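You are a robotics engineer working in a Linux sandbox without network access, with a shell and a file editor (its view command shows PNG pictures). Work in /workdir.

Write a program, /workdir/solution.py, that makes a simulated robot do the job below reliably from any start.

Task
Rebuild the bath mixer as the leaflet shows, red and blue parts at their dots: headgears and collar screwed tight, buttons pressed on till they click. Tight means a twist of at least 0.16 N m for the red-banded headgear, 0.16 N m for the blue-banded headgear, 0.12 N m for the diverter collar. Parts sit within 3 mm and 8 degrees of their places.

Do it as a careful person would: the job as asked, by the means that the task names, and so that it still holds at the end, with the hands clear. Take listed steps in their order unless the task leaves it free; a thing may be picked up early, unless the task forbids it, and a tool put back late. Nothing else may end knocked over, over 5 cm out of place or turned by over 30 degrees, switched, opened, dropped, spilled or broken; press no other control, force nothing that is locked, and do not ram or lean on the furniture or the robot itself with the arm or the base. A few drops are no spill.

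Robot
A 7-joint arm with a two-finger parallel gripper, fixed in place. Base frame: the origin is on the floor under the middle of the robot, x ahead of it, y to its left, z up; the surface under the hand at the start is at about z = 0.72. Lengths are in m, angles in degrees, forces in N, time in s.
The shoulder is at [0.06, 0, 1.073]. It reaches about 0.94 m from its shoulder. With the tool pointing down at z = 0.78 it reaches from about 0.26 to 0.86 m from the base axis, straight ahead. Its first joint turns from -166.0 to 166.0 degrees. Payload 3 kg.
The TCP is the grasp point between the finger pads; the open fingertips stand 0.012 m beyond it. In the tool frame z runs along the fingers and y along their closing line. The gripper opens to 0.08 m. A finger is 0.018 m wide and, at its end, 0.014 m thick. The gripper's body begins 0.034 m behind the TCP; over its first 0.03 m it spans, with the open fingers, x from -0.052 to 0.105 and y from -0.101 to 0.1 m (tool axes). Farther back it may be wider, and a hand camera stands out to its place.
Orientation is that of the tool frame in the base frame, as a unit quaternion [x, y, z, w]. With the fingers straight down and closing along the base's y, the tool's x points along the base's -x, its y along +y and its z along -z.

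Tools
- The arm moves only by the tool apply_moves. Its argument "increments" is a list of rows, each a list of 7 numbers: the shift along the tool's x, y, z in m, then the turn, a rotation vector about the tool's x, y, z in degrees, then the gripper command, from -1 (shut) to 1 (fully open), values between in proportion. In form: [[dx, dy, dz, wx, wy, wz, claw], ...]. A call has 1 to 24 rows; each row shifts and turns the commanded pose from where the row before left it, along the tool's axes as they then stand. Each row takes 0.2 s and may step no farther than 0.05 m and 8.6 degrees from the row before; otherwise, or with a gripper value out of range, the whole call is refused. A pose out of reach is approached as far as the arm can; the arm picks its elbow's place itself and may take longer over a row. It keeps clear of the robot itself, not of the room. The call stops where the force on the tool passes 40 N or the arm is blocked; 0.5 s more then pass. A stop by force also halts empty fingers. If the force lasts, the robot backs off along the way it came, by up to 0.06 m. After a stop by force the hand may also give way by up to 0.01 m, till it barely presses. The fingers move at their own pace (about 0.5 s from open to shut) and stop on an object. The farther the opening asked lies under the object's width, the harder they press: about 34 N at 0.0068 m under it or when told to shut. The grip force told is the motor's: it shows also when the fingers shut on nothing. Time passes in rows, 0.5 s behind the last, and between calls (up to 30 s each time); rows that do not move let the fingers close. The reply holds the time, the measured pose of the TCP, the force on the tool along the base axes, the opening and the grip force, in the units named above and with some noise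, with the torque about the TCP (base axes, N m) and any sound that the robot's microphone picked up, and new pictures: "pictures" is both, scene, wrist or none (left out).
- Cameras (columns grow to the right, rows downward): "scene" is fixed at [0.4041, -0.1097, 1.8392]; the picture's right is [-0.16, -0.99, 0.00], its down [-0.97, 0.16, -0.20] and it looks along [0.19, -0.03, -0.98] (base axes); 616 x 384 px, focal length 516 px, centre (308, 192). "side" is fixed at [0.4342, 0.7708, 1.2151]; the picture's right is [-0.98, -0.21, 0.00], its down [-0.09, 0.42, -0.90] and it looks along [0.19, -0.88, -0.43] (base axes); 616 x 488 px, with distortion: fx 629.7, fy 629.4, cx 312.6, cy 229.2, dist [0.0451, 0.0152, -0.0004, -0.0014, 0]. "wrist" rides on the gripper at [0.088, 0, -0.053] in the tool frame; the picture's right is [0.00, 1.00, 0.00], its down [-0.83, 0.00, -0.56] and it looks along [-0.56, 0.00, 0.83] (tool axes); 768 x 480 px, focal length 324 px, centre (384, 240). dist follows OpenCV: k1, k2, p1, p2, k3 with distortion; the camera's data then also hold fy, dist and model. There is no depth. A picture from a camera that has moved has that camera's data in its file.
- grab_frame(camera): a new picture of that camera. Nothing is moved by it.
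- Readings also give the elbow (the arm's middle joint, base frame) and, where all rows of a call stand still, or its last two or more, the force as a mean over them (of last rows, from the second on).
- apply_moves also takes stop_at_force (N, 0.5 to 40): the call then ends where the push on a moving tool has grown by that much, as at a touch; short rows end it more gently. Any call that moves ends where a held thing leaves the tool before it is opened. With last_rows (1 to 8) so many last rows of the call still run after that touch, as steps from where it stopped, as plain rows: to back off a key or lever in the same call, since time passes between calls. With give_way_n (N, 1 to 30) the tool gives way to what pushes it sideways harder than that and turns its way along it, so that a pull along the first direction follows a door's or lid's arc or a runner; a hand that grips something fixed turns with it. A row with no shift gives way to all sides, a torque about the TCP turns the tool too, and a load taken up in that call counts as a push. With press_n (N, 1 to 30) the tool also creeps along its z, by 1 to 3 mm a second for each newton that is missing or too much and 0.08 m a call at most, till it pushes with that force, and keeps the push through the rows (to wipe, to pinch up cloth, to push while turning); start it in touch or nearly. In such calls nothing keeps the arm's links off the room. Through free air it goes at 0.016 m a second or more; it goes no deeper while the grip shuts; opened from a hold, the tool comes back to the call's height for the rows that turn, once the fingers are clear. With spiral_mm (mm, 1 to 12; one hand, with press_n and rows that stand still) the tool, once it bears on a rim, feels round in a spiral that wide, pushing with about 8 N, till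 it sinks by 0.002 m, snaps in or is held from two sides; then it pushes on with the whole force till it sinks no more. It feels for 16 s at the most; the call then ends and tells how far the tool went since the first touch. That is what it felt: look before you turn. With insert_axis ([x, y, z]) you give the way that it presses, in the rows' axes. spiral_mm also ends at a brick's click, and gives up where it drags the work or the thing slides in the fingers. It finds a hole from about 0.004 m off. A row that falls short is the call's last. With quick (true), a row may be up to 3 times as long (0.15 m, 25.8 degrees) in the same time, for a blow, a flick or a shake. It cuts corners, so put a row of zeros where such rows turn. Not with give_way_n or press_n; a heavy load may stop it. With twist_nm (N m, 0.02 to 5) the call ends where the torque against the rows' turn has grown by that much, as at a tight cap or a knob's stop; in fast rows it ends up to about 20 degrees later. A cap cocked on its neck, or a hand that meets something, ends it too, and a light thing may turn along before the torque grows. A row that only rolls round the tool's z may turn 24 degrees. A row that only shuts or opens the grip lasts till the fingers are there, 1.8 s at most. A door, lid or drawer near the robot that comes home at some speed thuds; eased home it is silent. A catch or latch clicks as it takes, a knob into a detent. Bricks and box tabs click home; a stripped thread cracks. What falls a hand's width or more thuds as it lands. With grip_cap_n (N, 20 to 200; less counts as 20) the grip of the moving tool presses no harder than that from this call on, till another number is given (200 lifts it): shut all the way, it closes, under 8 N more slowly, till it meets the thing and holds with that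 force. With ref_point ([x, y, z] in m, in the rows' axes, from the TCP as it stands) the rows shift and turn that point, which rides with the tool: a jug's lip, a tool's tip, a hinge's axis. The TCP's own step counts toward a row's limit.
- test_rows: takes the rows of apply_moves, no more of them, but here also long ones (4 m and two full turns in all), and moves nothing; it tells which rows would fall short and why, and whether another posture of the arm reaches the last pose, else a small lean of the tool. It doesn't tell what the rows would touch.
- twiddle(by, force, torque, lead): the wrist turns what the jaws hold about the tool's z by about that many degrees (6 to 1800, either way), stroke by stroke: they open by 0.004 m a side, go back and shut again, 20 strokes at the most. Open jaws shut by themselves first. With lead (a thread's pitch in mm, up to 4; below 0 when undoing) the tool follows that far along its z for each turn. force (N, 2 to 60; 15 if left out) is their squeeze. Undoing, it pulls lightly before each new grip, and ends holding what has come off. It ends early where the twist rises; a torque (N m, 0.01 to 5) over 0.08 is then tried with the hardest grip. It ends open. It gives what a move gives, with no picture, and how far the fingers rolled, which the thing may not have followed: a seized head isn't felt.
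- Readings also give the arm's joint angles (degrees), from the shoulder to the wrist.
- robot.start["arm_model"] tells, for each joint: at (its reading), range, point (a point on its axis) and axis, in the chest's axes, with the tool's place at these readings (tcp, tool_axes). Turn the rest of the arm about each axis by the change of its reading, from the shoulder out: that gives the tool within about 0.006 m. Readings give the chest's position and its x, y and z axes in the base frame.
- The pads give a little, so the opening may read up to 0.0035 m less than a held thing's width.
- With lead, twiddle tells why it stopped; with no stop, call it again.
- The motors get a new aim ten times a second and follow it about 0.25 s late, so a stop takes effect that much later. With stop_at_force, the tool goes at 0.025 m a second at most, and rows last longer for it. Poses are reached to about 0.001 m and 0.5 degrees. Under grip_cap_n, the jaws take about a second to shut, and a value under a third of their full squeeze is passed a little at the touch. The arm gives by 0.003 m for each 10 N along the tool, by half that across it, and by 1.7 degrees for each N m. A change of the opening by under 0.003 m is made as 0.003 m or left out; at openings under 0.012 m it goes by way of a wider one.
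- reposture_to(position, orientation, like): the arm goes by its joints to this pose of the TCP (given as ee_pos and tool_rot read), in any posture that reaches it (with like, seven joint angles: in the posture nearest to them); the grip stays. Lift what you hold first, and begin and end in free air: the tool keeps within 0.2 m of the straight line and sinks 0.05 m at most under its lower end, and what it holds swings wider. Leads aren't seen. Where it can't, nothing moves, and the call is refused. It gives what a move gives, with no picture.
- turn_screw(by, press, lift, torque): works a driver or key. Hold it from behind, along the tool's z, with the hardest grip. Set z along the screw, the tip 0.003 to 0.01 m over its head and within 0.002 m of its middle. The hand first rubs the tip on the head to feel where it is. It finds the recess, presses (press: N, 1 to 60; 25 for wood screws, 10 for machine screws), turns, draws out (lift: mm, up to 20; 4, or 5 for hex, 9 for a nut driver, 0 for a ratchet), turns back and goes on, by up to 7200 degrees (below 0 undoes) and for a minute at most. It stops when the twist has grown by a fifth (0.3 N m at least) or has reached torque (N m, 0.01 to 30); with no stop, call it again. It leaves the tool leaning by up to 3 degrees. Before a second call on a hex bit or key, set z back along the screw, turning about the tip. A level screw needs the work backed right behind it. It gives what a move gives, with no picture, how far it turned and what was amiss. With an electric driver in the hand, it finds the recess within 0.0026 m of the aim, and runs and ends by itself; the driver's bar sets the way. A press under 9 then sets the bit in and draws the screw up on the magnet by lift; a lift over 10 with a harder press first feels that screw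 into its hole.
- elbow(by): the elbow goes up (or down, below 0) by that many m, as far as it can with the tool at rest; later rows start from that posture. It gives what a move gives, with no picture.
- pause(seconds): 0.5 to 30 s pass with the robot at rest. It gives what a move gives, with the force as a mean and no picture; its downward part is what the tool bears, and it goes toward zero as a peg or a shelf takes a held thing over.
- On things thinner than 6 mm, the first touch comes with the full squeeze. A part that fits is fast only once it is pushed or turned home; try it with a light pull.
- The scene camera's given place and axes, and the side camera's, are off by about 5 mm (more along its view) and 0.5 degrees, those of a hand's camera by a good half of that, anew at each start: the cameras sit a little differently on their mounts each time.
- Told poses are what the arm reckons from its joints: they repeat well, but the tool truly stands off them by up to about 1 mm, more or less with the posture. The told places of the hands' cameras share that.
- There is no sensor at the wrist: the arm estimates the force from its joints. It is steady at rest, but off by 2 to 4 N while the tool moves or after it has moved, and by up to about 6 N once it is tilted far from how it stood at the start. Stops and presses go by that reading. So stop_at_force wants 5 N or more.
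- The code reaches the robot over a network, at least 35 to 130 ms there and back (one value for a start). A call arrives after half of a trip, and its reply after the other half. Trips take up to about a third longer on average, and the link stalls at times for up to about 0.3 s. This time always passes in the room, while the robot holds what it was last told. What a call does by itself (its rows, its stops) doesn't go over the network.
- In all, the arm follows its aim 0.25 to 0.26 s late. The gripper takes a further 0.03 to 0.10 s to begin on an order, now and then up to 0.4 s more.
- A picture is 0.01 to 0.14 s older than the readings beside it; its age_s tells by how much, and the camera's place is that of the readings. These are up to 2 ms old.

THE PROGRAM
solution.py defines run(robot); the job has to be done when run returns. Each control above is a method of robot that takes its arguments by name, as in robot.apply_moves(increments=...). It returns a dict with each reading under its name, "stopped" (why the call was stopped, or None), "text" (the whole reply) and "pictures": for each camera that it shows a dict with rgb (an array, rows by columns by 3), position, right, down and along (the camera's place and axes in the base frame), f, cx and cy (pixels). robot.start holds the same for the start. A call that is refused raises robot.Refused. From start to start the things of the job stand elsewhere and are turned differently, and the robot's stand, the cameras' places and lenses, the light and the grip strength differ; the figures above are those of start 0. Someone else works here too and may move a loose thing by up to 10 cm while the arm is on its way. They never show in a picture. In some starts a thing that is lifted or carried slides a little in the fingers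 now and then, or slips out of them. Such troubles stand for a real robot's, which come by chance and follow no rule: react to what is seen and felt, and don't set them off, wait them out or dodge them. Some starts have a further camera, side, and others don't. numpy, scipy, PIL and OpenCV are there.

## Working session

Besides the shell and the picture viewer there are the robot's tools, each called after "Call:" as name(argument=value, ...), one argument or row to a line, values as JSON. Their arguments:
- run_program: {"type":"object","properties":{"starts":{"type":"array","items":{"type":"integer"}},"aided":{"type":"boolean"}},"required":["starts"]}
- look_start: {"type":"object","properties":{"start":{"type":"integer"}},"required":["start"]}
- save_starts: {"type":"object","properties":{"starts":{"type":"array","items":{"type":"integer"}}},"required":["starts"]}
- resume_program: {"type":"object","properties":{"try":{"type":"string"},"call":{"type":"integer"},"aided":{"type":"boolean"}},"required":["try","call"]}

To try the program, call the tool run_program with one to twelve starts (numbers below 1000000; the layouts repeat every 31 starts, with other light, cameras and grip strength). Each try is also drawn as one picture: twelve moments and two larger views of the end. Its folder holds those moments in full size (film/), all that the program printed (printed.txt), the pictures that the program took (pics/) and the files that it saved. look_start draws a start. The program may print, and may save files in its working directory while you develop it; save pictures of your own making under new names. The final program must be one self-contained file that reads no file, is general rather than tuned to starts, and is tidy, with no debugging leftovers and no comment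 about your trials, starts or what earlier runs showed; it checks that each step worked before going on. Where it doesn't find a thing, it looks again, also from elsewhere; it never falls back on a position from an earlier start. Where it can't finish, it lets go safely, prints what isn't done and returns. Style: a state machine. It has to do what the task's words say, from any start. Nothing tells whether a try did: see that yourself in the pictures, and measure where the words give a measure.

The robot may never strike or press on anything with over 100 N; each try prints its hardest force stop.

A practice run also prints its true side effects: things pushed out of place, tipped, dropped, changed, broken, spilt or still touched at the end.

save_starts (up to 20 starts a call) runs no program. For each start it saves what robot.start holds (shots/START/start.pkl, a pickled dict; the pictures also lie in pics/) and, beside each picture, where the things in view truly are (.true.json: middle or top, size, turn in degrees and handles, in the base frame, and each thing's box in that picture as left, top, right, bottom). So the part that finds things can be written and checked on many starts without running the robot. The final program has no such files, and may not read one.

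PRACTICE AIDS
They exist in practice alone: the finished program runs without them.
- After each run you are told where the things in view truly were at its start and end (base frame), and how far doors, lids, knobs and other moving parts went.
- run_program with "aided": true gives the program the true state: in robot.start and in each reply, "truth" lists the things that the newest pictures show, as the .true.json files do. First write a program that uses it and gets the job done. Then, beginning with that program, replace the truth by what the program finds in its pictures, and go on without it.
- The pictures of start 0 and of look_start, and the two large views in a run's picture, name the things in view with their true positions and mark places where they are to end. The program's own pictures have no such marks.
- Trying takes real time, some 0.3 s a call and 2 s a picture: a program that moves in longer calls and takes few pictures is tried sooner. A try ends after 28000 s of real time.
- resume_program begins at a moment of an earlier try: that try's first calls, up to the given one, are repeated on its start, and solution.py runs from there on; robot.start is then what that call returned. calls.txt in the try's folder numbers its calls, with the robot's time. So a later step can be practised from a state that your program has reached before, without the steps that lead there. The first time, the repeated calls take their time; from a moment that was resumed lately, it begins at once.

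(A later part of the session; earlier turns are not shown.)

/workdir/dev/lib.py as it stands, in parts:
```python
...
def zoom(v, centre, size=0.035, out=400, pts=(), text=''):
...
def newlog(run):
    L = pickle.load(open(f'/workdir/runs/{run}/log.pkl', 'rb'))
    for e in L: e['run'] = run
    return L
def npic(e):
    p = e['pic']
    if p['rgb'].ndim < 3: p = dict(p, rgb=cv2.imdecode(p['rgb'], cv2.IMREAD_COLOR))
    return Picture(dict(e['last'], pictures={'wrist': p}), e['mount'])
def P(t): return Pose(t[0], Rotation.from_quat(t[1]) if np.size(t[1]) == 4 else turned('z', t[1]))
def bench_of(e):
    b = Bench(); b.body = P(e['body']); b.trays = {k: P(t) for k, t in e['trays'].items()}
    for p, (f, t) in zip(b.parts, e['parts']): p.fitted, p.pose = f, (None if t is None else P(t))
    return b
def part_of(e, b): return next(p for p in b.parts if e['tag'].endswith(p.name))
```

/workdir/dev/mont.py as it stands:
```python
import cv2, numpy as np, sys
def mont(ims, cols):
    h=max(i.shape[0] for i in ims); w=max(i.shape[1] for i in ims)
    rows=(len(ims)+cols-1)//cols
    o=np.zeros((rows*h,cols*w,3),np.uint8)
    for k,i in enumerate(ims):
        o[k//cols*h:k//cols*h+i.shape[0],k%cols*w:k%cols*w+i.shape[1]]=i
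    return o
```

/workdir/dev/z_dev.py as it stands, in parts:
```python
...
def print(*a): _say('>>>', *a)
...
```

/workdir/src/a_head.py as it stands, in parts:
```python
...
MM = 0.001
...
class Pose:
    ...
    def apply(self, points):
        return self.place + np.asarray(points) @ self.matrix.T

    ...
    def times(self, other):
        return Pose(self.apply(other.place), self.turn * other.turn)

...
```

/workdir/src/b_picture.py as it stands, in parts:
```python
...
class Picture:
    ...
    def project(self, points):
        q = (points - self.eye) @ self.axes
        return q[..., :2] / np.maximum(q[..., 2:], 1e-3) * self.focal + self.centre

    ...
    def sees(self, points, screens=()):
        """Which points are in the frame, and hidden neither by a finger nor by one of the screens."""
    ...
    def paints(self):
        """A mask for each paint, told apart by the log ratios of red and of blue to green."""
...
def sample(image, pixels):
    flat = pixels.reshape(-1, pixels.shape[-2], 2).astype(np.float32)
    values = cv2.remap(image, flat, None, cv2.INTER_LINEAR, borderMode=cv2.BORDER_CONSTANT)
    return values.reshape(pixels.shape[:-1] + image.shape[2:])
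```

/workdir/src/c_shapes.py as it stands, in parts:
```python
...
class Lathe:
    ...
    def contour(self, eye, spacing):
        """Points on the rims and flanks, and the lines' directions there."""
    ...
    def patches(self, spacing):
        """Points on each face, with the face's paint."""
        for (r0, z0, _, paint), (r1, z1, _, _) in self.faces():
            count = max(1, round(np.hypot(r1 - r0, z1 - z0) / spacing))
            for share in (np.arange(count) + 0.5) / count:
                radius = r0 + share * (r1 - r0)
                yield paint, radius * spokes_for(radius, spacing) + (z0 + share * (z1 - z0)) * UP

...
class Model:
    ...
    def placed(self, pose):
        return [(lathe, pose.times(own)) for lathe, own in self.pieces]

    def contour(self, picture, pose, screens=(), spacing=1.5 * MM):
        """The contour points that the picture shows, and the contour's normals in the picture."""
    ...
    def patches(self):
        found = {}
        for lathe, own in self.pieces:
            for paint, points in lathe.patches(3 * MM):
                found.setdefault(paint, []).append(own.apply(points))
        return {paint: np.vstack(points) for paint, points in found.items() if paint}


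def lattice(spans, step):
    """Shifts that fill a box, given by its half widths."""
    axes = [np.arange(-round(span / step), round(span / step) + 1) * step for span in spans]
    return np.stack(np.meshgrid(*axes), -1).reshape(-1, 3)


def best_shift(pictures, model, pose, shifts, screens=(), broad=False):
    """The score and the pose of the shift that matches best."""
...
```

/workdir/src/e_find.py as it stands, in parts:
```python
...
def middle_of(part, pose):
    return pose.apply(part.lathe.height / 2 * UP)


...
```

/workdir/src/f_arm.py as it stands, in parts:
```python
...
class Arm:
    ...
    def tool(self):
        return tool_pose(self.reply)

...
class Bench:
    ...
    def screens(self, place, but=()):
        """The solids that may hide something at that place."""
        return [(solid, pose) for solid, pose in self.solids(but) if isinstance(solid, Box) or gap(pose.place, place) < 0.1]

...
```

Call:
run_program(
  starts=[5,6,10,19,8,9,28,15,23,27,29,30],
  aided=true,
)

```text
start 5: the program ran to its end; ended at 1137 s after 695 calls; force stops 0; side effects: none; picture: runs/027_start5/film.png
truly, at the start (base frame, m): bath mixer body middle [0.489, 0.5, 0.766], turned -43.0 degrees; tap jumper middle [0.182, 0.713, 0.737], turned -48.0 degrees; fibre sealing ring middle [0.263, 0.624, 0.734], turned -48.0 degrees; bell shroud middle [0.315, 0.671, 0.742], turned -48.0 degrees; crosshead handle middle [0.278, 0.798, 0.732], turned -3.0 degrees; tap jumper middle [0.594, 0.297, 0.737], turned -45.0 degrees; fibre sealing ring middle [0.679, 0.212, 0.734], turned -45.0 degrees; bell shroud middle [0.728, 0.261, 0.742], turned -45.0 degrees; crosshead handle middle [0.686, 0.386, 0.732], turned 0.0 degrees; diverter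 piston middle [0.372, 0.707, 0.747], turned -48.0 degrees; red-banded headgear middle [0.227, 0.753, 0.754], turned -48.0 degrees; red tap button middle [0.33, 0.75, 0.73], turned -48.0 degrees; blue-banded headgear middle [0.636, 0.339, 0.754], turned -45.0 degrees; blue tap button middle [0.74, 0.341, 0.73], turned -45.0 degrees; diverter collar middle [0.784, 0.3, 0.731], turned -45.0 degrees; hot tap tray middle [0.273, 0.714, 0.728], turned -48.0 degrees
truly, at the end (base frame, m): bath mixer body middle [0.489, 0.499, 0.766], turned -43.0 degrees; tap jumper middle [0.445, 0.583, 0.802], turned -71.0 degrees; fibre sealing ring middle [0.445, 0.583, 0.797], turned -61.0 degrees; bell shroud middle [0.445, 0.582, 0.813], turned -61.0 degrees; crosshead handle middle [0.445, 0.583, 0.84], turned 48.0 degrees; tap jumper middle [0.576, 0.46, 0.802], turned -29.0 degrees; fibre sealing ring middle [0.575, 0.459, 0.797], turned -19.0 degrees; bell shroud middle [0.575, 0.46, 0.813], turned -18.0 degrees; crosshead handle middle [0.576, 0.46, 0.84], turned -44.0 degrees; diverter piston middle [0.51, 0.521, 0.813], turned -62.0 degrees; red-banded headgear middle [0.444, 0.583, 0.826], turned -39.0 degrees; red tap button middle [0.444, 0.583, 0.855], turned -62.0 degrees; blue-banded headgear middle [0.576, 0.46, 0.826], turned -6.0 degrees; blue tap button middle [0.576, 0.46, 0.855], turned -38.0 degrees; diverter collar middle [0.51, 0.521, 0.809], turned 32.0 degrees; cold tap tray middle [0.685, 0.302, 0.728], turned -45.0 degrees
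settle rms [0.3 0.3 0.3] | >>> The mixer is rebuilt. t=1137.2 real=1417 cpu=59 MEASURE_BODY:1 SURVEY:15 MEASURE:15 PRESS:2 SCREW:3 TIGHTEN:3 PULL_TRAY:1 RETURN_TRAYS:2

start 6: the program ran to its end; ended at 1211 s after 707 calls; force stops 0; side effects: none; picture: runs/027_start6/film.png
truly, at the start (base frame, m): bath mixer body middle [0.485, 0.44, 0.766], turned -35.0 degrees; tap jumper middle [0.219, 0.672, 0.737], turned -45.0 degrees; fibre sealing ring middle [0.304, 0.587, 0.734], turned -45.0 degrees; bell shroud middle [0.354, 0.636, 0.742], turned -45.0 degrees; crosshead handle middle [0.311, 0.761, 0.732], turned 0.0 degrees; tap jumper middle [0.629, 0.262, 0.737], turned -45.0 degrees; fibre sealing ring middle [0.714, 0.177, 0.734], turned -45.0 degrees; bell shroud middle [0.764, 0.226, 0.742], turned -45.0 degrees; crosshead handle middle [0.721, 0.351, 0.732], turned 0.0 degrees; diverter piston middle [0.409, 0.675, 0.747], turned -45.0 degrees; red-banded headgear middle [0.262, 0.714, 0.754], turned -45.0 degrees; red tap button middle [0.365, 0.716, 0.73], turned -45.0 degrees; blue-banded headgear middle [0.672, 0.304, 0.754], turned -45.0 degrees; blue tap button middle [0.775, 0.305, 0.73], turned -45.0 degrees; diverter collar middle [0.819, 0.264, 0.731], turned -45.0 degrees; cold tap tray middle [0.72, 0.267, 0.728], turned -45.0 degrees
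truly, at the end (base frame, m): bath mixer body middle [0.485, 0.44, 0.766], turned -35.0 degrees; tap jumper middle [0.428, 0.517, 0.802], turned -70.0 degrees; fibre sealing ring middle [0.428, 0.517, 0.797], turned -60.0 degrees; bell shroud middle [0.428, 0.517, 0.813], turned -60.0 degrees; crosshead handle middle [0.428, 0.517, 0.84], turned -34.0 degrees; tap jumper middle [0.576, 0.414, 0.802], turned -29.0 degrees; fibre sealing ring middle [0.576, 0.415, 0.797], turned -20.0 degrees; bell shroud middle [0.577, 0.415, 0.813], turned -30.0 degrees; crosshead handle middle [0.576, 0.415, 0.84], turned -36.0 degrees; diverter piston middle [0.503, 0.466, 0.813], turned -58.0 degrees; red-banded headgear middle [0.428, 0.517, 0.826], turned -28.0 degrees; red tap button middle [0.428, 0.517, 0.855], turned -60.0 degrees; blue-banded headgear middle [0.576, 0.414, 0.826], turned -8.0 degrees; blue tap button middle [0.577, 0.415, 0.856], turned -32.0 degrees; diverter collar middle [0.502, 0.466, 0.809], turned 41.0 degrees; cold tap tray middle [0.719, 0.265, 0.728], turned -46.0 degrees
settle rms [0.3 0.3 0.3] | >>> The mixer is rebuilt. t=1211.2 real=1496 cpu=48 MEASURE_BODY:1 SURVEY:16 MEASURE:16 PRESS:3 PULL_TRAY:2 SCREW:3 TIGHTEN:3 RETURN_TRAYS:3

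start 10: the program ran to its end; ended at 1133 s after 692 calls; force stops 0; side effects: none; picture: runs/027_start10/film.png
truly, at the start (base frame, m): bath mixer body middle [0.595, 0.426, 0.766], turned -41.0 degrees; tap jumper middle [0.29, 0.601, 0.737], turned -45.0 degrees; fibre sealing ring middle [0.375, 0.516, 0.734], turned -45.0 degrees; bell shroud middle [0.424, 0.566, 0.742], turned -45.0 degrees; crosshead handle middle [0.382, 0.69, 0.732], turned 0.0 degrees; tap jumper middle [0.7, 0.191, 0.737], turned -45.0 degrees; fibre sealing ring middle [0.785, 0.106, 0.734], turned -45.0 degrees; bell shroud middle [0.834, 0.155, 0.742], turned -45.0 degrees; crosshead handle middle [0.792, 0.28, 0.732], turned 0.0 degrees; diverter piston middle [0.48, 0.604, 0.747], turned -45.0 degrees; red-banded headgear middle [0.332, 0.643, 0.754], turned -45.0 degrees; red tap button middle [0.436, 0.645, 0.73], turned -45.0 degrees; blue-banded headgear middle [0.743, 0.233, 0.754], turned -45.0 degrees; blue tap button middle [0.875, 0.242, 0.73], turned 71.0 degrees; diverter collar middle [0.89, 0.194, 0.731], turned -45.0 degrees
truly, at the end (base frame, m): bath mixer body middle [0.595, 0.427, 0.766], turned -41.0 degrees; tap jumper middle [0.547, 0.509, 0.802], turned -66.0 degrees; fibre sealing ring middle [0.547, 0.509, 0.797], turned -56.0 degrees; bell shroud middle [0.546, 0.508, 0.813], turned -56.0 degrees; crosshead handle middle [0.547, 0.509, 0.84], turned -42.0 degrees; tap jumper middle [0.683, 0.391, 0.802], turned -25.0 degrees; fibre sealing ring middle [0.684, 0.392, 0.797], turned -26.0 degrees; bell shroud middle [0.683, 0.391, 0.813], turned -25.0 degrees; crosshead handle middle [0.683, 0.391, 0.84], turned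 -42.0 degrees; diverter piston middle [0.615, 0.45, 0.813], turned -76.0 degrees; red-banded headgear middle [0.547, 0.509, 0.826], turned -36.0 degrees; red tap button middle [0.547, 0.509, 0.856], turned -59.0 degrees; blue-banded headgear middle [0.684, 0.391, 0.826], turned 6.0 degrees; blue tap button middle [0.684, 0.391, 0.856], turned 61.0 degrees; diverter collar middle [0.615, 0.45, 0.809], turned -46.0 degrees; cold tap tray middle [0.79, 0.194, 0.728], turned -45.0 degrees
settle rms [0.3 0.3 0.4] | >>> The mixer is rebuilt. t=1132.8 real=1416 cpu=41 MEASURE_BODY:1 SURVEY:15 MEASURE:15 PRESS:2 PULL_TRAY:1 SCREW:3 TIGHTEN:3 RETURN_TRAYS:2

start 19: the program ran to its end; ended at 1109 s after 686 calls; force stops 0; side effects: none; picture: runs/027_start19/film.png
truly, at the start (base frame, m): bath mixer body middle [0.414, 0.525, 0.766], turned -50.0 degrees; tap jumper middle [0.149, 0.742, 0.737], turned -45.0 degrees; fibre sealing ring middle [0.233, 0.658, 0.734], turned -45.0 degrees; bell shroud middle [0.283, 0.707, 0.742], turned -45.0 degrees; crosshead handle middle [0.241, 0.832, 0.732], turned 0.0 degrees; tap jumper middle [0.559, 0.332, 0.737], turned -45.0 degrees; fibre sealing ring middle [0.644, 0.247, 0.734], turned -45.0 degrees; bell shroud middle [0.693, 0.297, 0.742], turned -45.0 degrees; crosshead handle middle [0.651, 0.421, 0.732], turned 0.0 degrees; diverter piston middle [0.338, 0.745, 0.747], turned -45.0 degrees; red-banded headgear middle [0.191, 0.785, 0.754], turned -45.0 degrees; red tap button middle [0.294, 0.786, 0.73], turned -45.0 degrees; blue-banded headgear middle [0.601, 0.375, 0.754], turned -45.0 degrees; blue tap button middle [0.717, 0.397, 0.73], turned 137.0 degrees; diverter collar middle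 [0.748, 0.335, 0.731], turned -45.0 degrees; cold tap tray middle [0.649, 0.338, 0.728], turned -45.0 degrees
truly, at the end (base frame, m): bath mixer body middle [0.413, 0.525, 0.766], turned -50.0 degrees; tap jumper middle [0.379, 0.614, 0.802], turned -86.0 degrees; fibre sealing ring middle [0.378, 0.614, 0.797], turned -26.0 degrees; bell shroud middle [0.378, 0.613, 0.813], turned -65.0 degrees; crosshead handle middle [0.379, 0.613, 0.84], turned 40.0 degrees; tap jumper middle [0.495, 0.476, 0.802], turned -26.0 degrees; fibre sealing ring middle [0.495, 0.476, 0.797], turned -15.0 degrees; bell shroud middle [0.495, 0.476, 0.813], turned -24.0 degrees; crosshead handle middle [0.495, 0.476, 0.84], turned 40.0 degrees; diverter piston middle [0.437, 0.545, 0.813], turned -73.0 degrees; red-banded headgear middle [0.378, 0.613, 0.826], turned -39.0 degrees; red tap button middle [0.378, 0.613, 0.855], turned -62.0 degrees; blue-banded headgear middle [0.495, 0.476, 0.826], turned 36.0 degrees; blue tap button middle [0.495, 0.476, 0.855], turned 145.0 degrees; diverter collar middle [0.437, 0.545, 0.809], turned 28.0 degrees; cold tap tray middle [0.649, 0.338, 0.728], turned -45.0 degrees
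settle rms [0.3 0.3 0.4] | >>> The mixer is rebuilt. t=1108.8 real=1388 cpu=44 MEASURE_BODY:1 SURVEY:15 MEASURE:15 PULL_TRAY:1 PRESS:3 SCREW:3 TIGHTEN:3 RETURN_TRAYS:2

start 8: the program ran to its end; ended at 1101 s after 661 calls; force stops 0; side effects: none; picture: runs/027_start8/film.png
truly, at the start (base frame, m): bath mixer body middle [0.624, -0.044, 0.766], turned -89.0 degrees; tap jumper middle [0.58, 0.32, 0.737], turned -90.0 degrees; fibre sealing ring middle [0.58, 0.2, 0.734], turned -90.0 degrees; bell shroud middle [0.654, 0.215, 0.742], turned 147.0 degrees; crosshead handle middle [0.708, 0.318, 0.732], turned -45.0 degrees; tap jumper middle [0.58, -0.26, 0.737], turned -90.0 degrees; fibre sealing ring middle [0.58, -0.38, 0.734], turned -90.0 degrees; bell shroud middle [0.65, -0.38, 0.742], turned -90.0 degrees; crosshead handle middle [0.708, -0.262, 0.732], turned -45.0 degrees; diverter piston middle [0.716, 0.188, 0.747], turned -90.0 degrees; red-banded headgear middle [0.64, 0.32, 0.754], turned -90.0 degrees; red tap button middle [0.733, 0.245, 0.73], turned -73.0 degrees; blue-banded headgear middle [0.64, -0.26, 0.754], turned -90.0 degrees; blue tap button middle [0.714, -0.332, 0.73], turned -90.0 degrees; diverter collar middle [0.716, -0.392, 0.731], turned -90.0 degrees
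truly, at the end (base frame, m): bath mixer body middle [0.624, -0.045, 0.766], turned -90.0 degrees; tap jumper middle [0.655, 0.045, 0.802], turned -121.0 degrees; fibre sealing ring middle [0.655, 0.045, 0.797], turned -109.0 degrees; bell shroud middle [0.654, 0.045, 0.813], turned 126.0 degrees; crosshead handle middle [0.655, 0.045, 0.84], turned 0.0 degrees; tap jumper middle [0.655, -0.135, 0.802], turned -66.0 degrees; fibre sealing ring middle [0.655, -0.135, 0.797], turned -59.0 degrees; bell shroud middle [0.655, -0.135, 0.813], turned -70.0 degrees; crosshead handle middle [0.656, -0.135, 0.84], turned -88.0 degrees; diverter piston middle [0.655, -0.045, 0.813], turned -120.0 degrees; red-banded headgear middle [0.654, 0.045, 0.826], turned -88.0 degrees; red tap button middle [0.654, 0.045, 0.855], turned -69.0 degrees; blue-banded headgear middle [0.655, -0.135, 0.826], turned -35.0 degrees; blue tap button middle [0.655, -0.135, 0.855], turned -82.0 degrees; diverter collar middle [0.655, -0.045, 0.809], turned -38.0 degrees; cold tap tray middle [0.648, -0.32, 0.728], turned -90.0 degrees
settle rms [0.3 0.3 0.3] | >>> The mixer is rebuilt. t=1101.0 real=1361 cpu=49 MEASURE_BODY:1 PRESS:3 SCREW:3 TIGHTEN:3 RETURN_TRAYS:1

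start 9: the program ran to its end; ended at 1207 s after 707 calls; force stops 0; side effects: none; picture: runs/027_start9/film.png
truly, at the start (base frame, m): bath mixer body middle [0.626, -0.031, 0.766], turned -97.0 degrees; tap jumper middle [0.58, 0.32, 0.737], turned -90.0 degrees; fibre sealing ring middle [0.58, 0.2, 0.734], turned -90.0 degrees; bell shroud middle [0.658, 0.228, 0.742], turned 24.0 degrees; crosshead handle middle [0.708, 0.318, 0.732], turned -45.0 degrees; tap jumper middle [0.58, -0.26, 0.737], turned -90.0 degrees; fibre sealing ring middle [0.58, -0.38, 0.734], turned -90.0 degrees; bell shroud middle [0.65, -0.38, 0.742], turned -90.0 degrees; crosshead handle middle [0.708, -0.262, 0.732], turned -45.0 degrees; diverter piston middle [0.716, 0.188, 0.747], turned -90.0 degrees; red-banded headgear middle [0.64, 0.32, 0.754], turned -90.0 degrees; red tap button middle [0.742, 0.232, 0.73], turned -155.0 degrees; blue-banded headgear middle [0.64, -0.26, 0.754], turned -90.0 degrees; blue tap button middle [0.727, -0.336, 0.73], turned 13.0 degrees; diverter collar middle [0.716, -0.392, 0.731], turned -90.0 degrees; cold tap tray middle [0.648, -0.32, 0.728], turned -90.0 degrees
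truly, at the end (base frame, m): bath mixer body middle [0.626, -0.031, 0.766], turned -97.0 degrees; tap jumper middle [0.667, 0.054, 0.802], turned -117.0 degrees; fibre sealing ring middle [0.667, 0.054, 0.797], turned -107.0 degrees; bell shroud middle [0.666, 0.054, 0.813], turned 8.0 degrees; crosshead handle middle [0.667, 0.054, 0.84], turned -5.0 degrees; tap jumper middle [0.644, -0.125, 0.802], turned -67.0 degrees; fibre sealing ring middle [0.645, -0.125, 0.797], turned -87.0 degrees; bell shroud middle [0.645, -0.125, 0.813], turned -56.0 degrees; crosshead handle middle [0.645, -0.125, 0.84], turned -96.0 degrees; diverter piston middle [0.656, -0.036, 0.813], turned -106.0 degrees; red-banded headgear middle [0.667, 0.054, 0.826], turned -85.0 degrees; red tap button middle [0.667, 0.054, 0.855], turned -153.0 degrees; blue-banded headgear middle [0.645, -0.125, 0.826], turned -48.0 degrees; blue tap button middle [0.645, -0.125, 0.855], turned 4.0 degrees; diverter collar middle [0.656, -0.035, 0.809], turned -56.0 degrees; cold tap tray middle [0.648, -0.32, 0.728], turned -90.0 degrees
settle rms [0.3 0.4 0.3] | >>> The mixer is rebuilt. t=1206.5 real=1528 cpu=74 MEASURE_BODY:1 MEASURE:16 PICK:16 PRESS:3 SCREW:3 TIGHTEN:3 SEARCH:2 RETURN_TRAYS:1

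start 28: the program ran to its end; ended at 1166 s after 695 calls; force stops 0; side effects: none; picture: runs/027_start28/film.png
truly, at the start (base frame, m): bath mixer body middle [0.652, -0.018, 0.766], turned -91.0 degrees; tap jumper middle [0.58, 0.32, 0.737], turned -90.0 degrees; fibre sealing ring middle [0.58, 0.2, 0.734], turned -90.0 degrees; bell shroud middle [0.65, 0.2, 0.742], turned -90.0 degrees; crosshead handle middle [0.708, 0.318, 0.732], turned -45.0 degrees; tap jumper middle [0.58, -0.26, 0.737], turned -90.0 degrees; fibre sealing ring middle [0.58, -0.38, 0.734], turned -90.0 degrees; bell shroud middle [0.65, -0.38, 0.742], turned -90.0 degrees; crosshead handle middle [0.708, -0.262, 0.732], turned -45.0 degrees; diverter piston middle [0.716, 0.188, 0.747], turned -90.0 degrees; red-banded headgear middle [0.64, 0.32, 0.754], turned -90.0 degrees; red tap button middle [0.714, 0.248, 0.73], turned -90.0 degrees; blue-banded headgear middle [0.64, -0.26, 0.754], turned -90.0 degrees; blue tap button middle [0.714, -0.332, 0.73], turned -90.0 degrees; diverter collar middle [0.716, -0.392, 0.731], turned -90.0 degrees; hot tap tray middle [0.648, 0.26, 0.728], turned -90.0 degrees
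truly, at the end (base frame, m): bath mixer body middle [0.653, -0.018, 0.766], turned -91.0 degrees; tap jumper middle [0.685, 0.071, 0.802], turned -111.0 degrees; fibre sealing ring middle [0.685, 0.071, 0.797], turned -100.0 degrees; bell shroud middle [0.685, 0.071, 0.813], turned -101.0 degrees; crosshead handle middle [0.685, 0.071, 0.84], turned -2.0 degrees; tap jumper middle [0.682, -0.108, 0.802], turned -71.0 degrees; fibre sealing ring middle [0.682, -0.109, 0.797], turned -60.0 degrees; bell shroud middle [0.682, -0.109, 0.813], turned -70.0 degrees; crosshead handle middle [0.682, -0.109, 0.84], turned -90.0 degrees; diverter piston middle [0.684, -0.019, 0.813], turned -110.0 degrees; red-banded headgear middle [0.685, 0.071, 0.826], turned -77.0 degrees; red tap button middle [0.685, 0.071, 0.855], turned -99.0 degrees; blue-banded headgear middle [0.682, -0.109, 0.826], turned -56.0 degrees; blue tap button middle [0.682, -0.109, 0.855], turned -82.0 degrees; diverter collar middle [0.683, -0.019, 0.809], turned -22.0 degrees; cold tap tray middle [0.648, -0.32, 0.728], turned -90.0 degrees
settle rms [0.4 0.4 0.3] | >>> The mixer is rebuilt. t=1165.5 real=1497 cpu=62 MEASURE_BODY:1 MEASURE:15 PICK:15 CARRY:15 PRESS:3 SCREW:3 TIGHTEN:3 SEARCH:1 RETURN_TRAYS:1

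start 15: the program ran to its end; ended at 1062 s after 645 calls; force stops 0; side effects: none; picture: runs/027_start15/film.png
truly, at the start (base frame, m): bath mixer body middle [0.684, 0.008, 0.766], turned -96.0 degrees; tap jumper middle [0.592, 0.395, 0.737], turned -99.0 degrees; fibre sealing ring middle [0.572, 0.276, 0.734], turned -99.0 degrees; bell shroud middle [0.641, 0.265, 0.742], turned -99.0 degrees; crosshead handle middle [0.735, 0.371, 0.732], turned 102.0 degrees; tap jumper middle [0.58, -0.21, 0.737], turned -90.0 degrees; fibre sealing ring middle [0.58, -0.33, 0.734], turned -90.0 degrees; bell shroud middle [0.65, -0.33, 0.742], turned -90.0 degrees; crosshead handle middle [0.708, -0.212, 0.732], turned -45.0 degrees; diverter piston middle [0.705, 0.243, 0.747], turned -99.0 degrees; red-banded headgear middle [0.651, 0.385, 0.754], turned -99.0 degrees; red tap button middle [0.711, 0.281, 0.73], turned -13.0 degrees; blue-banded headgear middle [0.64, -0.21, 0.754], turned -90.0 degrees; blue tap button middle [0.72, -0.291, 0.73], turned -36.0 degrees; diverter collar middle [0.716, -0.342, 0.731], turned -90.0 degrees; hot tap tray middle [0.649, 0.325, 0.728], turned -99.0 degrees
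truly, at the end (base frame, m): bath mixer body middle [0.684, 0.008, 0.766], turned -96.0 degrees; tap jumper middle [0.722, 0.095, 0.802], turned -134.0 degrees; fibre sealing ring middle [0.723, 0.095, 0.797], turned -115.0 degrees; bell shroud middle [0.723, 0.095, 0.813], turned -115.0 degrees; crosshead handle middle [0.722, 0.094, 0.84], turned 173.0 degrees; tap jumper middle [0.706, -0.085, 0.802], turned -77.0 degrees; fibre sealing ring middle [0.705, -0.084, 0.797], turned -65.0 degrees; bell shroud middle [0.705, -0.085, 0.813], turned -66.0 degrees; crosshead handle middle [0.705, -0.085, 0.84], turned -95.0 degrees; diverter piston middle [0.714, 0.005, 0.813], turned -119.0 degrees; red-banded headgear middle [0.723, 0.095, 0.826], turned -88.0 degrees; red tap button middle [0.723, 0.095, 0.855], turned -24.0 degrees; blue-banded headgear middle [0.706, -0.085, 0.826], turned -42.0 degrees; blue tap button middle [0.706, -0.085, 0.855], turned -17.0 degrees; diverter collar middle [0.714, 0.005, 0.809], turned -64.0 degrees; cold tap tray middle [0.648, -0.27, 0.728], turned -90.0 degrees
settle rms [0.3 0.3 0.3] | >>> The mixer is rebuilt. t=1061.8 real=1343 cpu=50 MEASURE_BODY:1 PRESS:3 SCREW:3 TIGHTEN:3 RETURN_TRAYS:1

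start 23: the program ran to its end; ended at 1157 s after 702 calls; force stops 0; side effects: none; picture: runs/027_start23/film.png
truly, at the start (base frame, m): bath mixer body middle [0.456, 0.491, 0.766], turned -37.0 degrees; tap jumper middle [0.184, 0.707, 0.737], turned -45.0 degrees; fibre sealing ring middle [0.269, 0.622, 0.734], turned -45.0 degrees; bell shroud middle [0.245, 0.677, 0.742], turned -37.0 degrees; crosshead handle middle [0.276, 0.796, 0.732], turned 0.0 degrees; tap jumper middle [0.594, 0.297, 0.737], turned -45.0 degrees; fibre sealing ring middle [0.679, 0.212, 0.734], turned -45.0 degrees; bell shroud middle [0.728, 0.261, 0.742], turned -45.0 degrees; crosshead handle middle [0.686, 0.386, 0.732], turned 0.0 degrees; diverter piston middle [0.374, 0.71, 0.747], turned -45.0 degrees; red-banded headgear middle [0.226, 0.749, 0.754], turned -45.0 degrees; red tap button middle [0.352, 0.77, 0.73], turned -61.0 degrees; blue-banded headgear middle [0.636, 0.339, 0.754], turned -45.0 degrees; blue tap button middle [0.74, 0.341, 0.73], turned -45.0 degrees; diverter collar middle [0.784, 0.3, 0.731], turned -45.0 degrees; cold tap tray middle [0.685, 0.302, 0.728], turned -45.0 degrees
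truly, at the end (base frame, m): bath mixer body middle [0.456, 0.492, 0.766], turned -37.0 degrees; tap jumper middle [0.403, 0.571, 0.802], turned -72.0 degrees; fibre sealing ring middle [0.403, 0.57, 0.797], turned -52.0 degrees; bell shroud middle [0.403, 0.57, 0.813], turned -43.0 degrees; crosshead handle middle [0.403, 0.57, 0.84], turned 52.0 degrees; tap jumper middle [0.547, 0.462, 0.802], turned -35.0 degrees; fibre sealing ring middle [0.547, 0.463, 0.797], turned -23.0 degrees; bell shroud middle [0.547, 0.463, 0.813], turned -22.0 degrees; crosshead handle middle [0.547, 0.463, 0.84], turned -38.0 degrees; diverter piston middle [0.475, 0.516, 0.813], turned -72.0 degrees; red-banded headgear middle [0.403, 0.57, 0.826], turned -29.0 degrees; red tap button middle [0.403, 0.57, 0.855], turned -39.0 degrees; blue-banded headgear middle [0.547, 0.462, 0.826], turned -2.0 degrees; blue tap button middle [0.547, 0.462, 0.855], turned -32.0 degrees; diverter collar middle [0.475, 0.516, 0.809], turned 34.0 degrees; cold tap tray middle [0.684, 0.303, 0.728], turned -45.0 degrees
settle rms [0.3 0.3 0.3] | >>> The mixer is rebuilt. t=1156.9 real=1441 cpu=63 MEASURE_BODY:1 SURVEY:15 MEASURE:15 PRESS:2 SCREW:3 TIGHTEN:3 PULL_TRAY:1 RETURN_TRAYS:2

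start 27: the program ran to its end; ended at 1254 s after 741 calls; force stops 0; side effects: none; picture: runs/027_start27/film.png
truly, at the start (base frame, m): bath mixer body middle [0.516, 0.484, 0.766], turned -36.0 degrees; tap jumper middle [0.219, 0.672, 0.737], turned -45.0 degrees; fibre sealing ring middle [0.304, 0.587, 0.734], turned -45.0 degrees; bell shroud middle [0.325, 0.663, 0.742], turned -42.0 degrees; crosshead handle middle [0.311, 0.761, 0.732], turned 0.0 degrees; tap jumper middle [0.629, 0.262, 0.737], turned -45.0 degrees; fibre sealing ring middle [0.714, 0.177, 0.734], turned -45.0 degrees; bell shroud middle [0.764, 0.226, 0.742], turned -45.0 degrees; crosshead handle middle [0.721, 0.351, 0.732], turned 0.0 degrees; diverter piston middle [0.409, 0.675, 0.747], turned -45.0 degrees; red-banded headgear middle [0.262, 0.714, 0.754], turned -45.0 degrees; red tap button middle [0.404, 0.718, 0.73], turned 35.0 degrees; blue-banded headgear middle [0.672, 0.304, 0.754], turned -45.0 degrees; blue tap button middle [0.79, 0.305, 0.73], turned 7.0 degrees; diverter collar middle [0.819, 0.264, 0.731], turned -45.0 degrees
truly, at the end (base frame, m): bath mixer body middle [0.517, 0.483, 0.766], turned -37.0 degrees; tap jumper middle [0.463, 0.561, 0.802], turned -72.0 degrees; fibre sealing ring middle [0.463, 0.562, 0.797], turned -61.0 degrees; bell shroud middle [0.463, 0.561, 0.813], turned -59.0 degrees; crosshead handle middle [0.463, 0.561, 0.84], turned 53.0 degrees; tap jumper middle [0.608, 0.454, 0.802], turned -20.0 degrees; fibre sealing ring middle [0.607, 0.454, 0.797], turned -11.0 degrees; bell shroud middle [0.607, 0.453, 0.813], turned -22.0 degrees; crosshead handle middle [0.607, 0.454, 0.84], turned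 -38.0 degrees; diverter piston middle [0.535, 0.508, 0.813], turned -58.0 degrees; red-banded headgear middle [0.463, 0.561, 0.826], turned -29.0 degrees; red tap button middle [0.463, 0.561, 0.855], turned 40.0 degrees; blue-banded headgear middle [0.607, 0.454, 0.826], turned 1.0 degrees; blue tap button middle [0.607, 0.454, 0.855], turned -20.0 degrees; diverter collar middle [0.535, 0.508, 0.809], turned -41.0 degrees; cold tap tray middle [0.72, 0.267, 0.728], turned -45.0 degrees
settle rms [0.3 0.2 0.3] | >>> The mixer is rebuilt. t=1254.0 real=1529 cpu=58 MEASURE_BODY:1 SURVEY:18 MEASURE:18 PICK:16 PRESS:1 PULL_TRAY:2 SCREW:3 TIGHTEN:3 RETURN_TRAYS:3

start 29: the program ran to its end; ended at 1114 s after 676 calls; force stops 0; side effects: none; picture: runs/027_start29/film.png
truly, at the start (base frame, m): bath mixer body middle [0.67, -0.031, 0.766], turned -88.0 degrees; tap jumper middle [0.598, 0.332, 0.737], turned -95.0 degrees; fibre sealing ring middle [0.587, 0.212, 0.734], turned -95.0 degrees; bell shroud middle [0.657, 0.206, 0.742], turned -95.0 degrees; crosshead handle middle [0.725, 0.318, 0.732], turned -50.0 degrees; tap jumper middle [0.58, -0.26, 0.737], turned -90.0 degrees; fibre sealing ring middle [0.58, -0.38, 0.734], turned -90.0 degrees; bell shroud middle [0.65, -0.38, 0.742], turned -90.0 degrees; crosshead handle middle [0.708, -0.262, 0.732], turned -45.0 degrees; diverter piston middle [0.721, 0.188, 0.747], turned -95.0 degrees; red-banded headgear middle [0.657, 0.326, 0.754], turned -95.0 degrees; red tap button middle [0.725, 0.248, 0.73], turned -95.0 degrees; blue-banded headgear middle [0.64, -0.26, 0.754], turned -90.0 degrees; blue tap button middle [0.714, -0.332, 0.73], turned -90.0 degrees; diverter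 collar middle [0.716, -0.392, 0.731], turned -90.0 degrees; cold tap tray middle [0.648, -0.32, 0.728], turned -90.0 degrees
truly, at the end (base frame, m): bath mixer body middle [0.67, -0.031, 0.766], turned -88.0 degrees; tap jumper middle [0.699, 0.06, 0.802], turned -123.0 degrees; fibre sealing ring middle [0.698, 0.061, 0.797], turned -113.0 degrees; bell shroud middle [0.698, 0.06, 0.813], turned -113.0 degrees; crosshead handle middle [0.698, 0.06, 0.84], turned 2.0 degrees; tap jumper middle [0.704, -0.119, 0.802], turned -74.0 degrees; fibre sealing ring middle [0.704, -0.119, 0.797], turned -69.0 degrees; bell shroud middle [0.704, -0.12, 0.813], turned -68.0 degrees; crosshead handle middle [0.704, -0.12, 0.84], turned -88.0 degrees; diverter piston middle [0.701, -0.03, 0.813], turned -124.0 degrees; red-banded headgear middle [0.698, 0.06, 0.826], turned -92.0 degrees; red tap button middle [0.698, 0.06, 0.855], turned -113.0 degrees; blue-banded headgear middle [0.704, -0.12, 0.826], turned -50.0 degrees; blue tap button middle [0.704, -0.12, 0.855], turned -78.0 degrees; diverter collar middle [0.701, -0.03, 0.809], turned 50.0 degrees; cold tap tray middle [0.648, -0.32, 0.728], turned -90.0 degrees
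settle rms [0.3 0.3 0.3] | >>> The mixer is rebuilt. t=1113.6 real=1345 cpu=52 MEASURE_BODY:1 SURVEY:15 MEASURE:15 PICK:15 PRESS:3 SCREW:3 TIGHTEN:3 RETURN_TRAYS:1

start 30: the program ran to its end; ended at 1120 s after 684 calls; force stops 0; side effects: none; picture: runs/027_start30/film.png
truly, at the start (base frame, m): bath mixer body middle [0.562, 0.444, 0.766], turned -39.0 degrees; tap jumper middle [0.255, 0.636, 0.737], turned -45.0 degrees; fibre sealing ring middle [0.34, 0.551, 0.734], turned -45.0 degrees; bell shroud middle [0.389, 0.601, 0.742], turned -45.0 degrees; crosshead handle middle [0.347, 0.725, 0.732], turned 0.0 degrees; tap jumper middle [0.665, 0.226, 0.737], turned -45.0 degrees; fibre sealing ring middle [0.75, 0.141, 0.734], turned -45.0 degrees; bell shroud middle [0.799, 0.191, 0.742], turned -45.0 degrees; crosshead handle middle [0.757, 0.315, 0.732], turned 0.0 degrees; diverter piston middle [0.444, 0.639, 0.747], turned -45.0 degrees; red-banded headgear middle [0.297, 0.679, 0.754], turned -45.0 degrees; red tap button middle [0.4, 0.68, 0.73], turned -45.0 degrees; blue-banded headgear middle [0.707, 0.269, 0.754], turned -45.0 degrees; blue tap button middle [0.81, 0.27, 0.73], turned -45.0 degrees; diverter collar middle [0.854, 0.229, 0.731], turned -45.0 degrees
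truly, at the end (base frame, m): bath mixer body middle [0.562, 0.443, 0.766], turned -39.0 degrees; tap jumper middle [0.513, 0.523, 0.802], turned -65.0 degrees; fibre sealing ring middle [0.513, 0.523, 0.797], turned -56.0 degrees; bell shroud middle [0.512, 0.523, 0.813], turned -54.0 degrees; crosshead handle middle [0.512, 0.523, 0.84], turned -39.0 degrees; tap jumper middle [0.651, 0.41, 0.802], turned -35.0 degrees; fibre sealing ring middle [0.651, 0.409, 0.797], turned -25.0 degrees; bell shroud middle [0.652, 0.409, 0.813], turned -24.0 degrees; crosshead handle middle [0.652, 0.409, 0.84], turned -38.0 degrees; diverter piston middle [0.582, 0.467, 0.813], turned -61.0 degrees; red-banded headgear middle [0.512, 0.524, 0.826], turned -33.0 degrees; red tap button middle [0.512, 0.524, 0.856], turned -54.0 degrees; blue-banded headgear middle [0.651, 0.409, 0.826], turned 0.0 degrees; blue tap button middle [0.651, 0.409, 0.855], turned -38.0 degrees; diverter collar middle [0.582, 0.467, 0.809], turned 26.0 degrees; cold tap tray middle [0.754, 0.23, 0.728], turned -45.0 degrees
settle rms [0.3 0.3 0.3] | >>> The mixer is rebuilt. t=1120.2 real=1404 cpu=39 MEASURE_BODY:1 SURVEY:15 MEASURE:15 PRESS:2 PULL_TRAY:1 SCREW:3 TIGHTEN:3 RETURN_TRAYS:2
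```

```bash
cd /workdir; cp -r src tmp/src_027; grep -n -B8 -A22 "slipped" runs/027_start9/trace.txt | cut -c1-170 | head -70; echo ======; grep -n -B3 -A14 "slipped" runs/027_start28/trace.txt | cut -c1-170
```

```text
211->>> The cold shroud is fitted.
212-NEXT_PART cold shroud t 861.8
213-SURVEY hot handle t 861.8
214-    leads #101 ['err [-1.5 -0.   0. ] tilt 0 yaw -45.0 lean 0']
215-MEASURE hot handle t 867.5
216-    pin #103 0.58 z 4.0 lean 0.0 yaw -40.8 err [ 0. -0.  0.] tilt 0 yaw -45.0
217-PICK hot handle t 875.4
218-    grip wrist -29 tilt 0 open 47 cost 0.0 room 16.5
219:>>> The hot handle slipped out of the fingers.
220-SEARCH hot handle t 891.5
221-    leads #106 ['err [ 0.5 -0.  -2. ] tilt 0 yaw -51.0 lean 0']
222-MEASURE hot handle t 895.7
223-    pin #108 0.61 z 3.7 lean 0.0 yaw -43.9 err [ 0.5 -0.2 -0.3] tilt 0 yaw -51.0
224-    any #108 0.61 z 3.7 lean 1.4 yaw -43.9 err [ 0.4 -0.1 -0.3] tilt 0 yaw -51.0
225-PICK hot handle t 903.5
226-    grip wrist -32 tilt 1 open 47 cost 0.0 room 16.7
227:>>> The hot handle slipped out of the fingers.
228-SEARCH hot handle t 933.8
229-    leads #111 ['err [ 0.  0. -2.] tilt 0 yaw -50.0 lean 0']
230-MEASURE hot handle t 938.3
231-    pin #113 0.60 z 3.9 lean 0.0 yaw -43.3 err [ 0.2 -0.4 -0.1] tilt 0 yaw -50.0
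232-    any #113 0.59 z 3.9 lean 1.2 yaw -43.2 err [ 0.2 -0.2 -0.1] tilt 0 yaw -50.0
233-PICK hot handle t 946.3
234-    grip wrist -31 tilt 1 open 47 cost 0.0 room 18.7
235-    gripped [ 0.  -0.  14.3] w 31.3 g 38.3
236-CARRY hot handle t 978.5
237-    held #116 0.48 [ 0.  -0.  14.3] lean 0.1 w 31.3 err [ 0.6 -0.1 -0.4] tilt 1 yaw -5.0
238-    goal-seat [-0.6 -0.   0. ] F [-1.1, 2.1, -0.7]
239-INSERT hot handle t 983.4
240-    held #117 0.46 [ 0.  -0.  14.3] lean 0.1 w 31.3 err [0.1 0.1 0.4] tilt 1 yaw -5.0
241-    goal-seat [-1.  -0.1  0. ] F [-0.9, 1.1, -0.7]
242-CHECK hot handle t 996.4
243-    on_ #119 0.52 z 111.6 lean 0.0 yaw 4.8 err [-0.2 -0.8 -0.4] tilt 0 yaw -5.0
244->>> The hot handle is fitted.
245-NEXT_PART hot handle t 1002.8
246-SURVEY cold handle t 1002.8
247-    leads #120 ['err [-0.5  0.   0. ] tilt 0 yaw -45.0 lean 0']
248-MEASURE cold handle t 1008.2
249-    pin #122 0.59 z 3.9 lean 0.0 yaw -38.6 err [-0.  -0.2 -0.1] tilt 0 yaw -45.0
======
157-    grip wrist 4 tilt 0 open 33 cost 0.0 room 27.3
158-    gripped [ 0.6  0.  33.4] w 17.0 g 35.0
159-CARRY cold headgear t 635.4
160:>>> The cold headgear slipped out of the fingers.
161-    goal-seat [  2.8 179.6   0. ] F [-0.5, -0.3, -1.1]
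162-SEARCH cold headgear t 637.8
163-    leads #79 ['err [ 1. -1. -2.] tilt 0 yaw -98.0 lean 0']
164-MEASURE cold headgear t 639.6
165-    pin #81 0.74 z 4.3 lean 0.0 yaw 0.9 err [ 0.5 -0.8  0.3] tilt 0 yaw -98.0
166-    any #81 0.75 z 4.3 lean 0.1 yaw 0.9 err [ 0.5 -0.8  0.3] tilt 0 yaw -98.0
167-PICK cold headgear t 648.1
168-    grip wrist 4 tilt 0 open 33 cost 0.0 room 27.7
169-    gripped [ 0.3  0.  33.1] w 17.1 g 34.7
170-CARRY cold headgear t 677.8
171-    held #84 0.48 [ 0.3  0.  33.1] lean 0.2 w 17.1 err [1.  0.4 0.8] tilt 0 yaw -48.0
172-    goal-seat [-0.4 -0.3  0. ] F [-1.9, -0.4, -2.1]
173-INSERT cold headgear t 682.5
174-    held #85 0.42 [ 0.3  0.  33.1] lean 0.2 w 17.1 err [0.8 0.2 0.8] tilt 0 yaw -48.0
```

```bash
cd /workdir && for s in 27 29; do echo == $s; grep -n -A4 "^PICK" runs/027_start$s/trace.txt | grep -B4 -A0 "SURVEY" | cut -c1-170; done; ls runs/027_start27; sed -n 1,30p runs/027_start27/printed.txt | cut -c1-300
```

```text
== 27
249-    held #116 0.50 [-0.  -0.  14.4] lean 0.3 w 31.7 err [-1.1  0.8  0.2] tilt 0 yaw -38.0
--
262:PICK hot button t 1018.6
263-    grip wrist 65 tilt 0 open 36 cost 0.0 room 5.6
264-SURVEY hot button t 1037.8
--
273-    held #130 0.22 [-0.5 -0.  12.6] lean 0.1 w 19.2 err [-1.9  0.1  0.6] tilt 0 yaw 42.0
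--
288:PICK cold button t 1114.8
289-    grip wrist 8 tilt 0 open 36 cost 0.0 room 11.2
290-SURVEY cold button t 1127.4
== 29
255-    held #124 0.36 [ 0.4  0.  14. ] lean 0.1 w 18.7 err [ 0.2 -0.1 -0.5] tilt 0 yaw -113.0
--
270:PICK cold button t 1012.0
271-    grip wrist -3 tilt 0 open 36 cost 0.0 room 8.0
272-SURVEY cold button t 1028.5
calls.txt
film
film.png
log.pkl
pics
printed.txt
solution.py
trace.txt
settle rms [0.3 0.2 0.3] | >>> The mixer is rebuilt. t=1254.0 real=1529 cpu=58 MEASURE_BODY:1 SURVEY:18 MEASURE:18 PICK:16 PRESS:1 PULL_TRAY:2 SCREW:3 TIGHTEN:3 RETURN_TRAYS:3
```

```bash
cd /workdir && sed -n 256,300p runs/027_start27/trace.txt | cut -c1-170; echo; sed -n 264,282p runs/027_start29/trace.txt | cut -c1-170; cat dev/v.py; grep -h "^PICK" -A1 runs/027_start9/trace.txt | head -5; grep -n "apply_moves" runs/027_start9/calls.txt | sed -n 545,575p | cut -c1-200
```

```text
>>> The cold handle is fitted.
NEXT_PART cold handle t 1005.7
SURVEY hot button t 1005.7
    leads #120 ['err [-1.5  0.5  0. ] tilt 0 yaw 34.0 lean 0']
MEASURE hot button t 1010.7
    pin #122 0.85 z 3.7 lean 0.0 yaw 36.5 err [-0.9  0.3 -0.3] tilt 0 yaw 34.0
PICK hot button t 1018.6
    grip wrist 65 tilt 0 open 36 cost 0.0 room 5.6
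SURVEY hot button t 1037.8
    leads #125 ['err [-1.5  0.   0. ] tilt 0 yaw 29.0 lean 0']
MEASURE hot button t 1043.6
    pin #127 0.84 z 3.8 lean 0.0 yaw 36.5 err [-1.   0.3 -0.2] tilt 0 yaw 29.0
    any #127 0.84 z 3.8 lean 0.0 yaw 36.5 err [-1.   0.3 -0.2] tilt 0 yaw 29.0
PICK hot button t 1051.7
    grip wrist -25 tilt 0 open 36 cost 0.0 room -2.6
    gripped [-0.5 -0.  12.6] w 19.2 g 24.4
CARRY hot button t 1073.6
    held #130 0.22 [-0.5 -0.  12.6] lean 0.1 w 19.2 err [-1.9  0.1  0.6] tilt 0 yaw 42.0
    goal-seat [-0.1  0.5  0. ] F [-0.2, 0.1, 0.5]
INSERT hot button t 1078.0
    held #131 0.17 [-0.5 -0.  12.6] lean 0.1 w 19.2 err [-1.4  0.9  0.6] tilt 0 yaw 42.0
    stop in row 16: the force on the tool c  F [-1.3, 0.6, 1.5] T 0.02 wrist -1 w 19.2 z 0.8665 foot 134.0
    stop  snap F [-3.4, 0.6, 4.3] T 0.0 wrist -1 w 19.2 z 0.8617 foot 129.2
    goal-seat [-0.1  0.3  0. ] F [-0.7, 0.2, -0.7]
CHECK hot button t 1096.6
    on_ #133 0.70 z 128.4 lean 0.0 yaw 0.0 err [-1.2  0.7 -0.6] tilt 0 yaw 40.0
>>> The hot button is fitted.
NEXT_PART hot button t 1103.6
SURVEY cold button t 1103.6
    leads #134 ['err [-0.5  0.   0. ] tilt 0 yaw 7.0 lean 0']
MEASURE cold button t 1109.2
    pin #136 0.82 z 3.7 lean 0.0 yaw 36.4 err [-0.1  0.9 -0.3] tilt 0 yaw 7.0
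PICK cold button t 1114.8
    grip wrist 8 tilt 0 open 36 cost 0.0 room 11.2
SURVEY cold button t 1127.4
    leads #138 ['err [-0.5  0.5  0. ] tilt 0 yaw 7.0 lean 0']
MEASURE cold button t 1132.0
    pin #140 0.82 z 3.6 lean 0.0 yaw 36.4 err [ 0.1  0.9 -0.4] tilt 0 yaw 7.0
    any #140 0.82 z 3.6 lean 0.0 yaw 36.4 err [ 0.1  0.9 -0.4] tilt 0 yaw 7.0
PICK cold button t 1139.3
    grip wrist 48 tilt 0 open 36 cost 0.0 room 6.4
    gripped [ 0.4 -0.  14.1] w 19.1 g 23.8
CARRY cold button t 1161.7
    held #143 0.19 [ 0.4 -0.  14.1] lean 0.1 w 19.0 err [-1.1  0.9 -0.4] tilt 0 yaw -19.0
    goal-seat [-0.4 -0.1  0. ] F [-0.9, 0.5, 0.0]

>>> The hot button is fitted.
NEXT_PART hot button t 998.6
SURVEY cold button t 998.6
    leads #128 ['err [-0.5  0.5  0. ] tilt 0 yaw -90.0 lean 0']
MEASURE cold button t 1004.1
    pin #130 0.86 z 3.6 lean 0.0 yaw -1.9 err [-0.1  0.9 -0.4] tilt 0 yaw -90.0
PICK cold button t 1012.0
    grip wrist -3 tilt 0 open 36 cost 0.0 room 8.0
SURVEY cold button t 1028.5
    leads #132 ['err [-0.5  0.5  0. ] tilt 0 yaw -90.0 lean 0']
MEASURE cold button t 1032.9
    pin #134 0.85 z 3.9 lean 0.0 yaw -1.9 err [-0.3  0.8 -0.1] tilt 0 yaw -90.0
    any #134 0.85 z 3.8 lean 0.4 yaw -1.2 err [-0.3  0.8 -0.2] tilt 0 yaw -90.0
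PICK cold button t 1040.8
    grip wrist 3 tilt 0 open 36 cost 0.0 room 15.5
    gripped [-0.4  0.  13.9] w 18.7 g 27.2
CARRY cold button t 1065.6
    held #137 0.17 [-0.4  0.  24.4] lean 0.4 w 18.7 err [ -0.3   0.1 -10.9] tilt 0 yaw -79.0
    goal-seat [-0.5 -0.2  0. ] F [-1.1, -1.9, -1.2]
# v.py RUN n n n ... [-f]: pictures of a harness log; zoomed on the TCP with the held model, or whole (-f)
from lib import *
L=newlog(sys.argv[1]); ims=[]; full='-f' in sys.argv
for n in [int(a) for a in sys.argv[2:] if a.isdigit()]:
    e=L[n]; v=npic(e)
    if full: im=np.ascontiguousarray(v.rgb[:,:,::-1]); cv2.putText(im,e['tag'],(4,470),0,.6,(0,255,255),1); ims.append(im); continue
    b=bench_of(e); p=part_of(e,b); pose=v.tool.times(P(e['held'])) if e['held'] else p.pose
    ims.append(zoom(v,middle_of(p,pose),0.04,out=380,pts=[] if '-n' in sys.argv else [(p.model.contour(v,pose,spacing=.002)[0],(255,0,255))],text=e['tag']))
cv2.imwrite('tmp/m1.png',mont(ims,2 if full else 4))
PICK diverter piston t 44.0
    grip wrist 4 tilt 0 open 27 cost 0.0 room 18.3
--
PICK diverter collar t 113.0
    grip wrist 31 tilt 0 open 47 cost 0.0 room 6.5
545:545 900.2 s apply_moves
546:546 902.7 s apply_moves
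547:547 903.5 s apply_moves
548:548 917.8 s apply_moves
549:549 921.2 s apply_moves
550:550 924.0 s apply_moves
551:551 924.8 s apply_moves
552:552 925.6 s apply_moves
553:553 926.5 s apply_moves
554:554 927.3 s apply_moves
555:555 929.0 s apply_moves
556:556 929.9 s apply_moves
557:557 932.6 s apply_moves
558:558 933.8 s apply_moves
559:559 935.9 s apply_moves
560:560 937.5 s apply_moves
561:561 938.3 s apply_moves
562:562 942.3 s apply_moves
563:563 943.1 s apply_moves
564:564 945.5 s apply_moves
565:565 946.3 s apply_moves
566:566 961.3 s apply_moves
567:567 964.7 s apply_moves
568:568 967.5 s apply_moves
569:569 968.3 s apply_moves
570:570 969.1 s apply_moves
571:571 975.0 s apply_moves
572:572 975.8 s apply_moves
573:573 978.5 s apply_moves
574:574 980.4 s apply_moves
575:575 982.6 s apply_moves
```

```bash
cd /workdir && ./py - <<'EOF'
from lib import *
ims=[]
for run,ns in (('027_start27',(123,124,137,130,143)),('027_start29',(131,135,137))):
    L=newlog(run)
    for n in ns:
        e=L[n]; v=npic(e); b=bench_of(e); p=part_of(e,b); pose=v.tool.times(P(e['held'])) if e['held'] else p.pose
        sc,pp=best_shift([v],p.model,pose,lattice([0.0015,0.0015,0],.5*MM),b.screens(pose.place,[p]))
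        sh={}
        for paint,own in p.model.patches.items():
            pts=pp.apply(own); pts=pts[v.sees(pts,p.model.placed(pp))]
            if len(pts)>=4: sh[paint]=(len(pts),round(float(sample(v.paints[paint],v.project(pts)[None]).mean()),2))
        print(e['tag'],round(sc,2),sh,e['last']['width'])
        ims.append(zoom(v,middle_of(p,pose),0.025,out=380,pts=[(p.model.contour(v,pp,spacing=.002)[0],(255,0,255))],text=e['tag']))
cv2.imwrite('tmp/m1.png',mont(ims,4))
EOF
```

```text
123_PICK_hot button 0.65 {'red': (74, 0.64), 'bright': (6, 1.0)} 0.0357
124_PICK_hot button 0.53 {'red': (74, 0.73), 'bright': (6, 1.0)} 0.0227
137_PICK_cold button 0.21 {'blue': (73, 0.55), 'bright': (6, 0.0)} 0.0359
130_CARRY_hot button 0.35 {'red': (68, 0.72), 'bright': (6, 0.0)} 0.0192
143_CARRY_cold button 0.24 {'blue': (69, 0.55), 'bright': (6, 0.0)} 0.019
131_PICK_cold button -0.09 {'blue': (73, 0.0), 'bright': (6, 1.0)} 0.0355
135_PICK_cold button 0.54 {'blue': (73, 0.6), 'bright': (6, 1.0)} 0.0358
137_CARRY_cold button 0.26 {'blue': (68, 0.69), 'bright': (6, 0.0)} 0.0187
```

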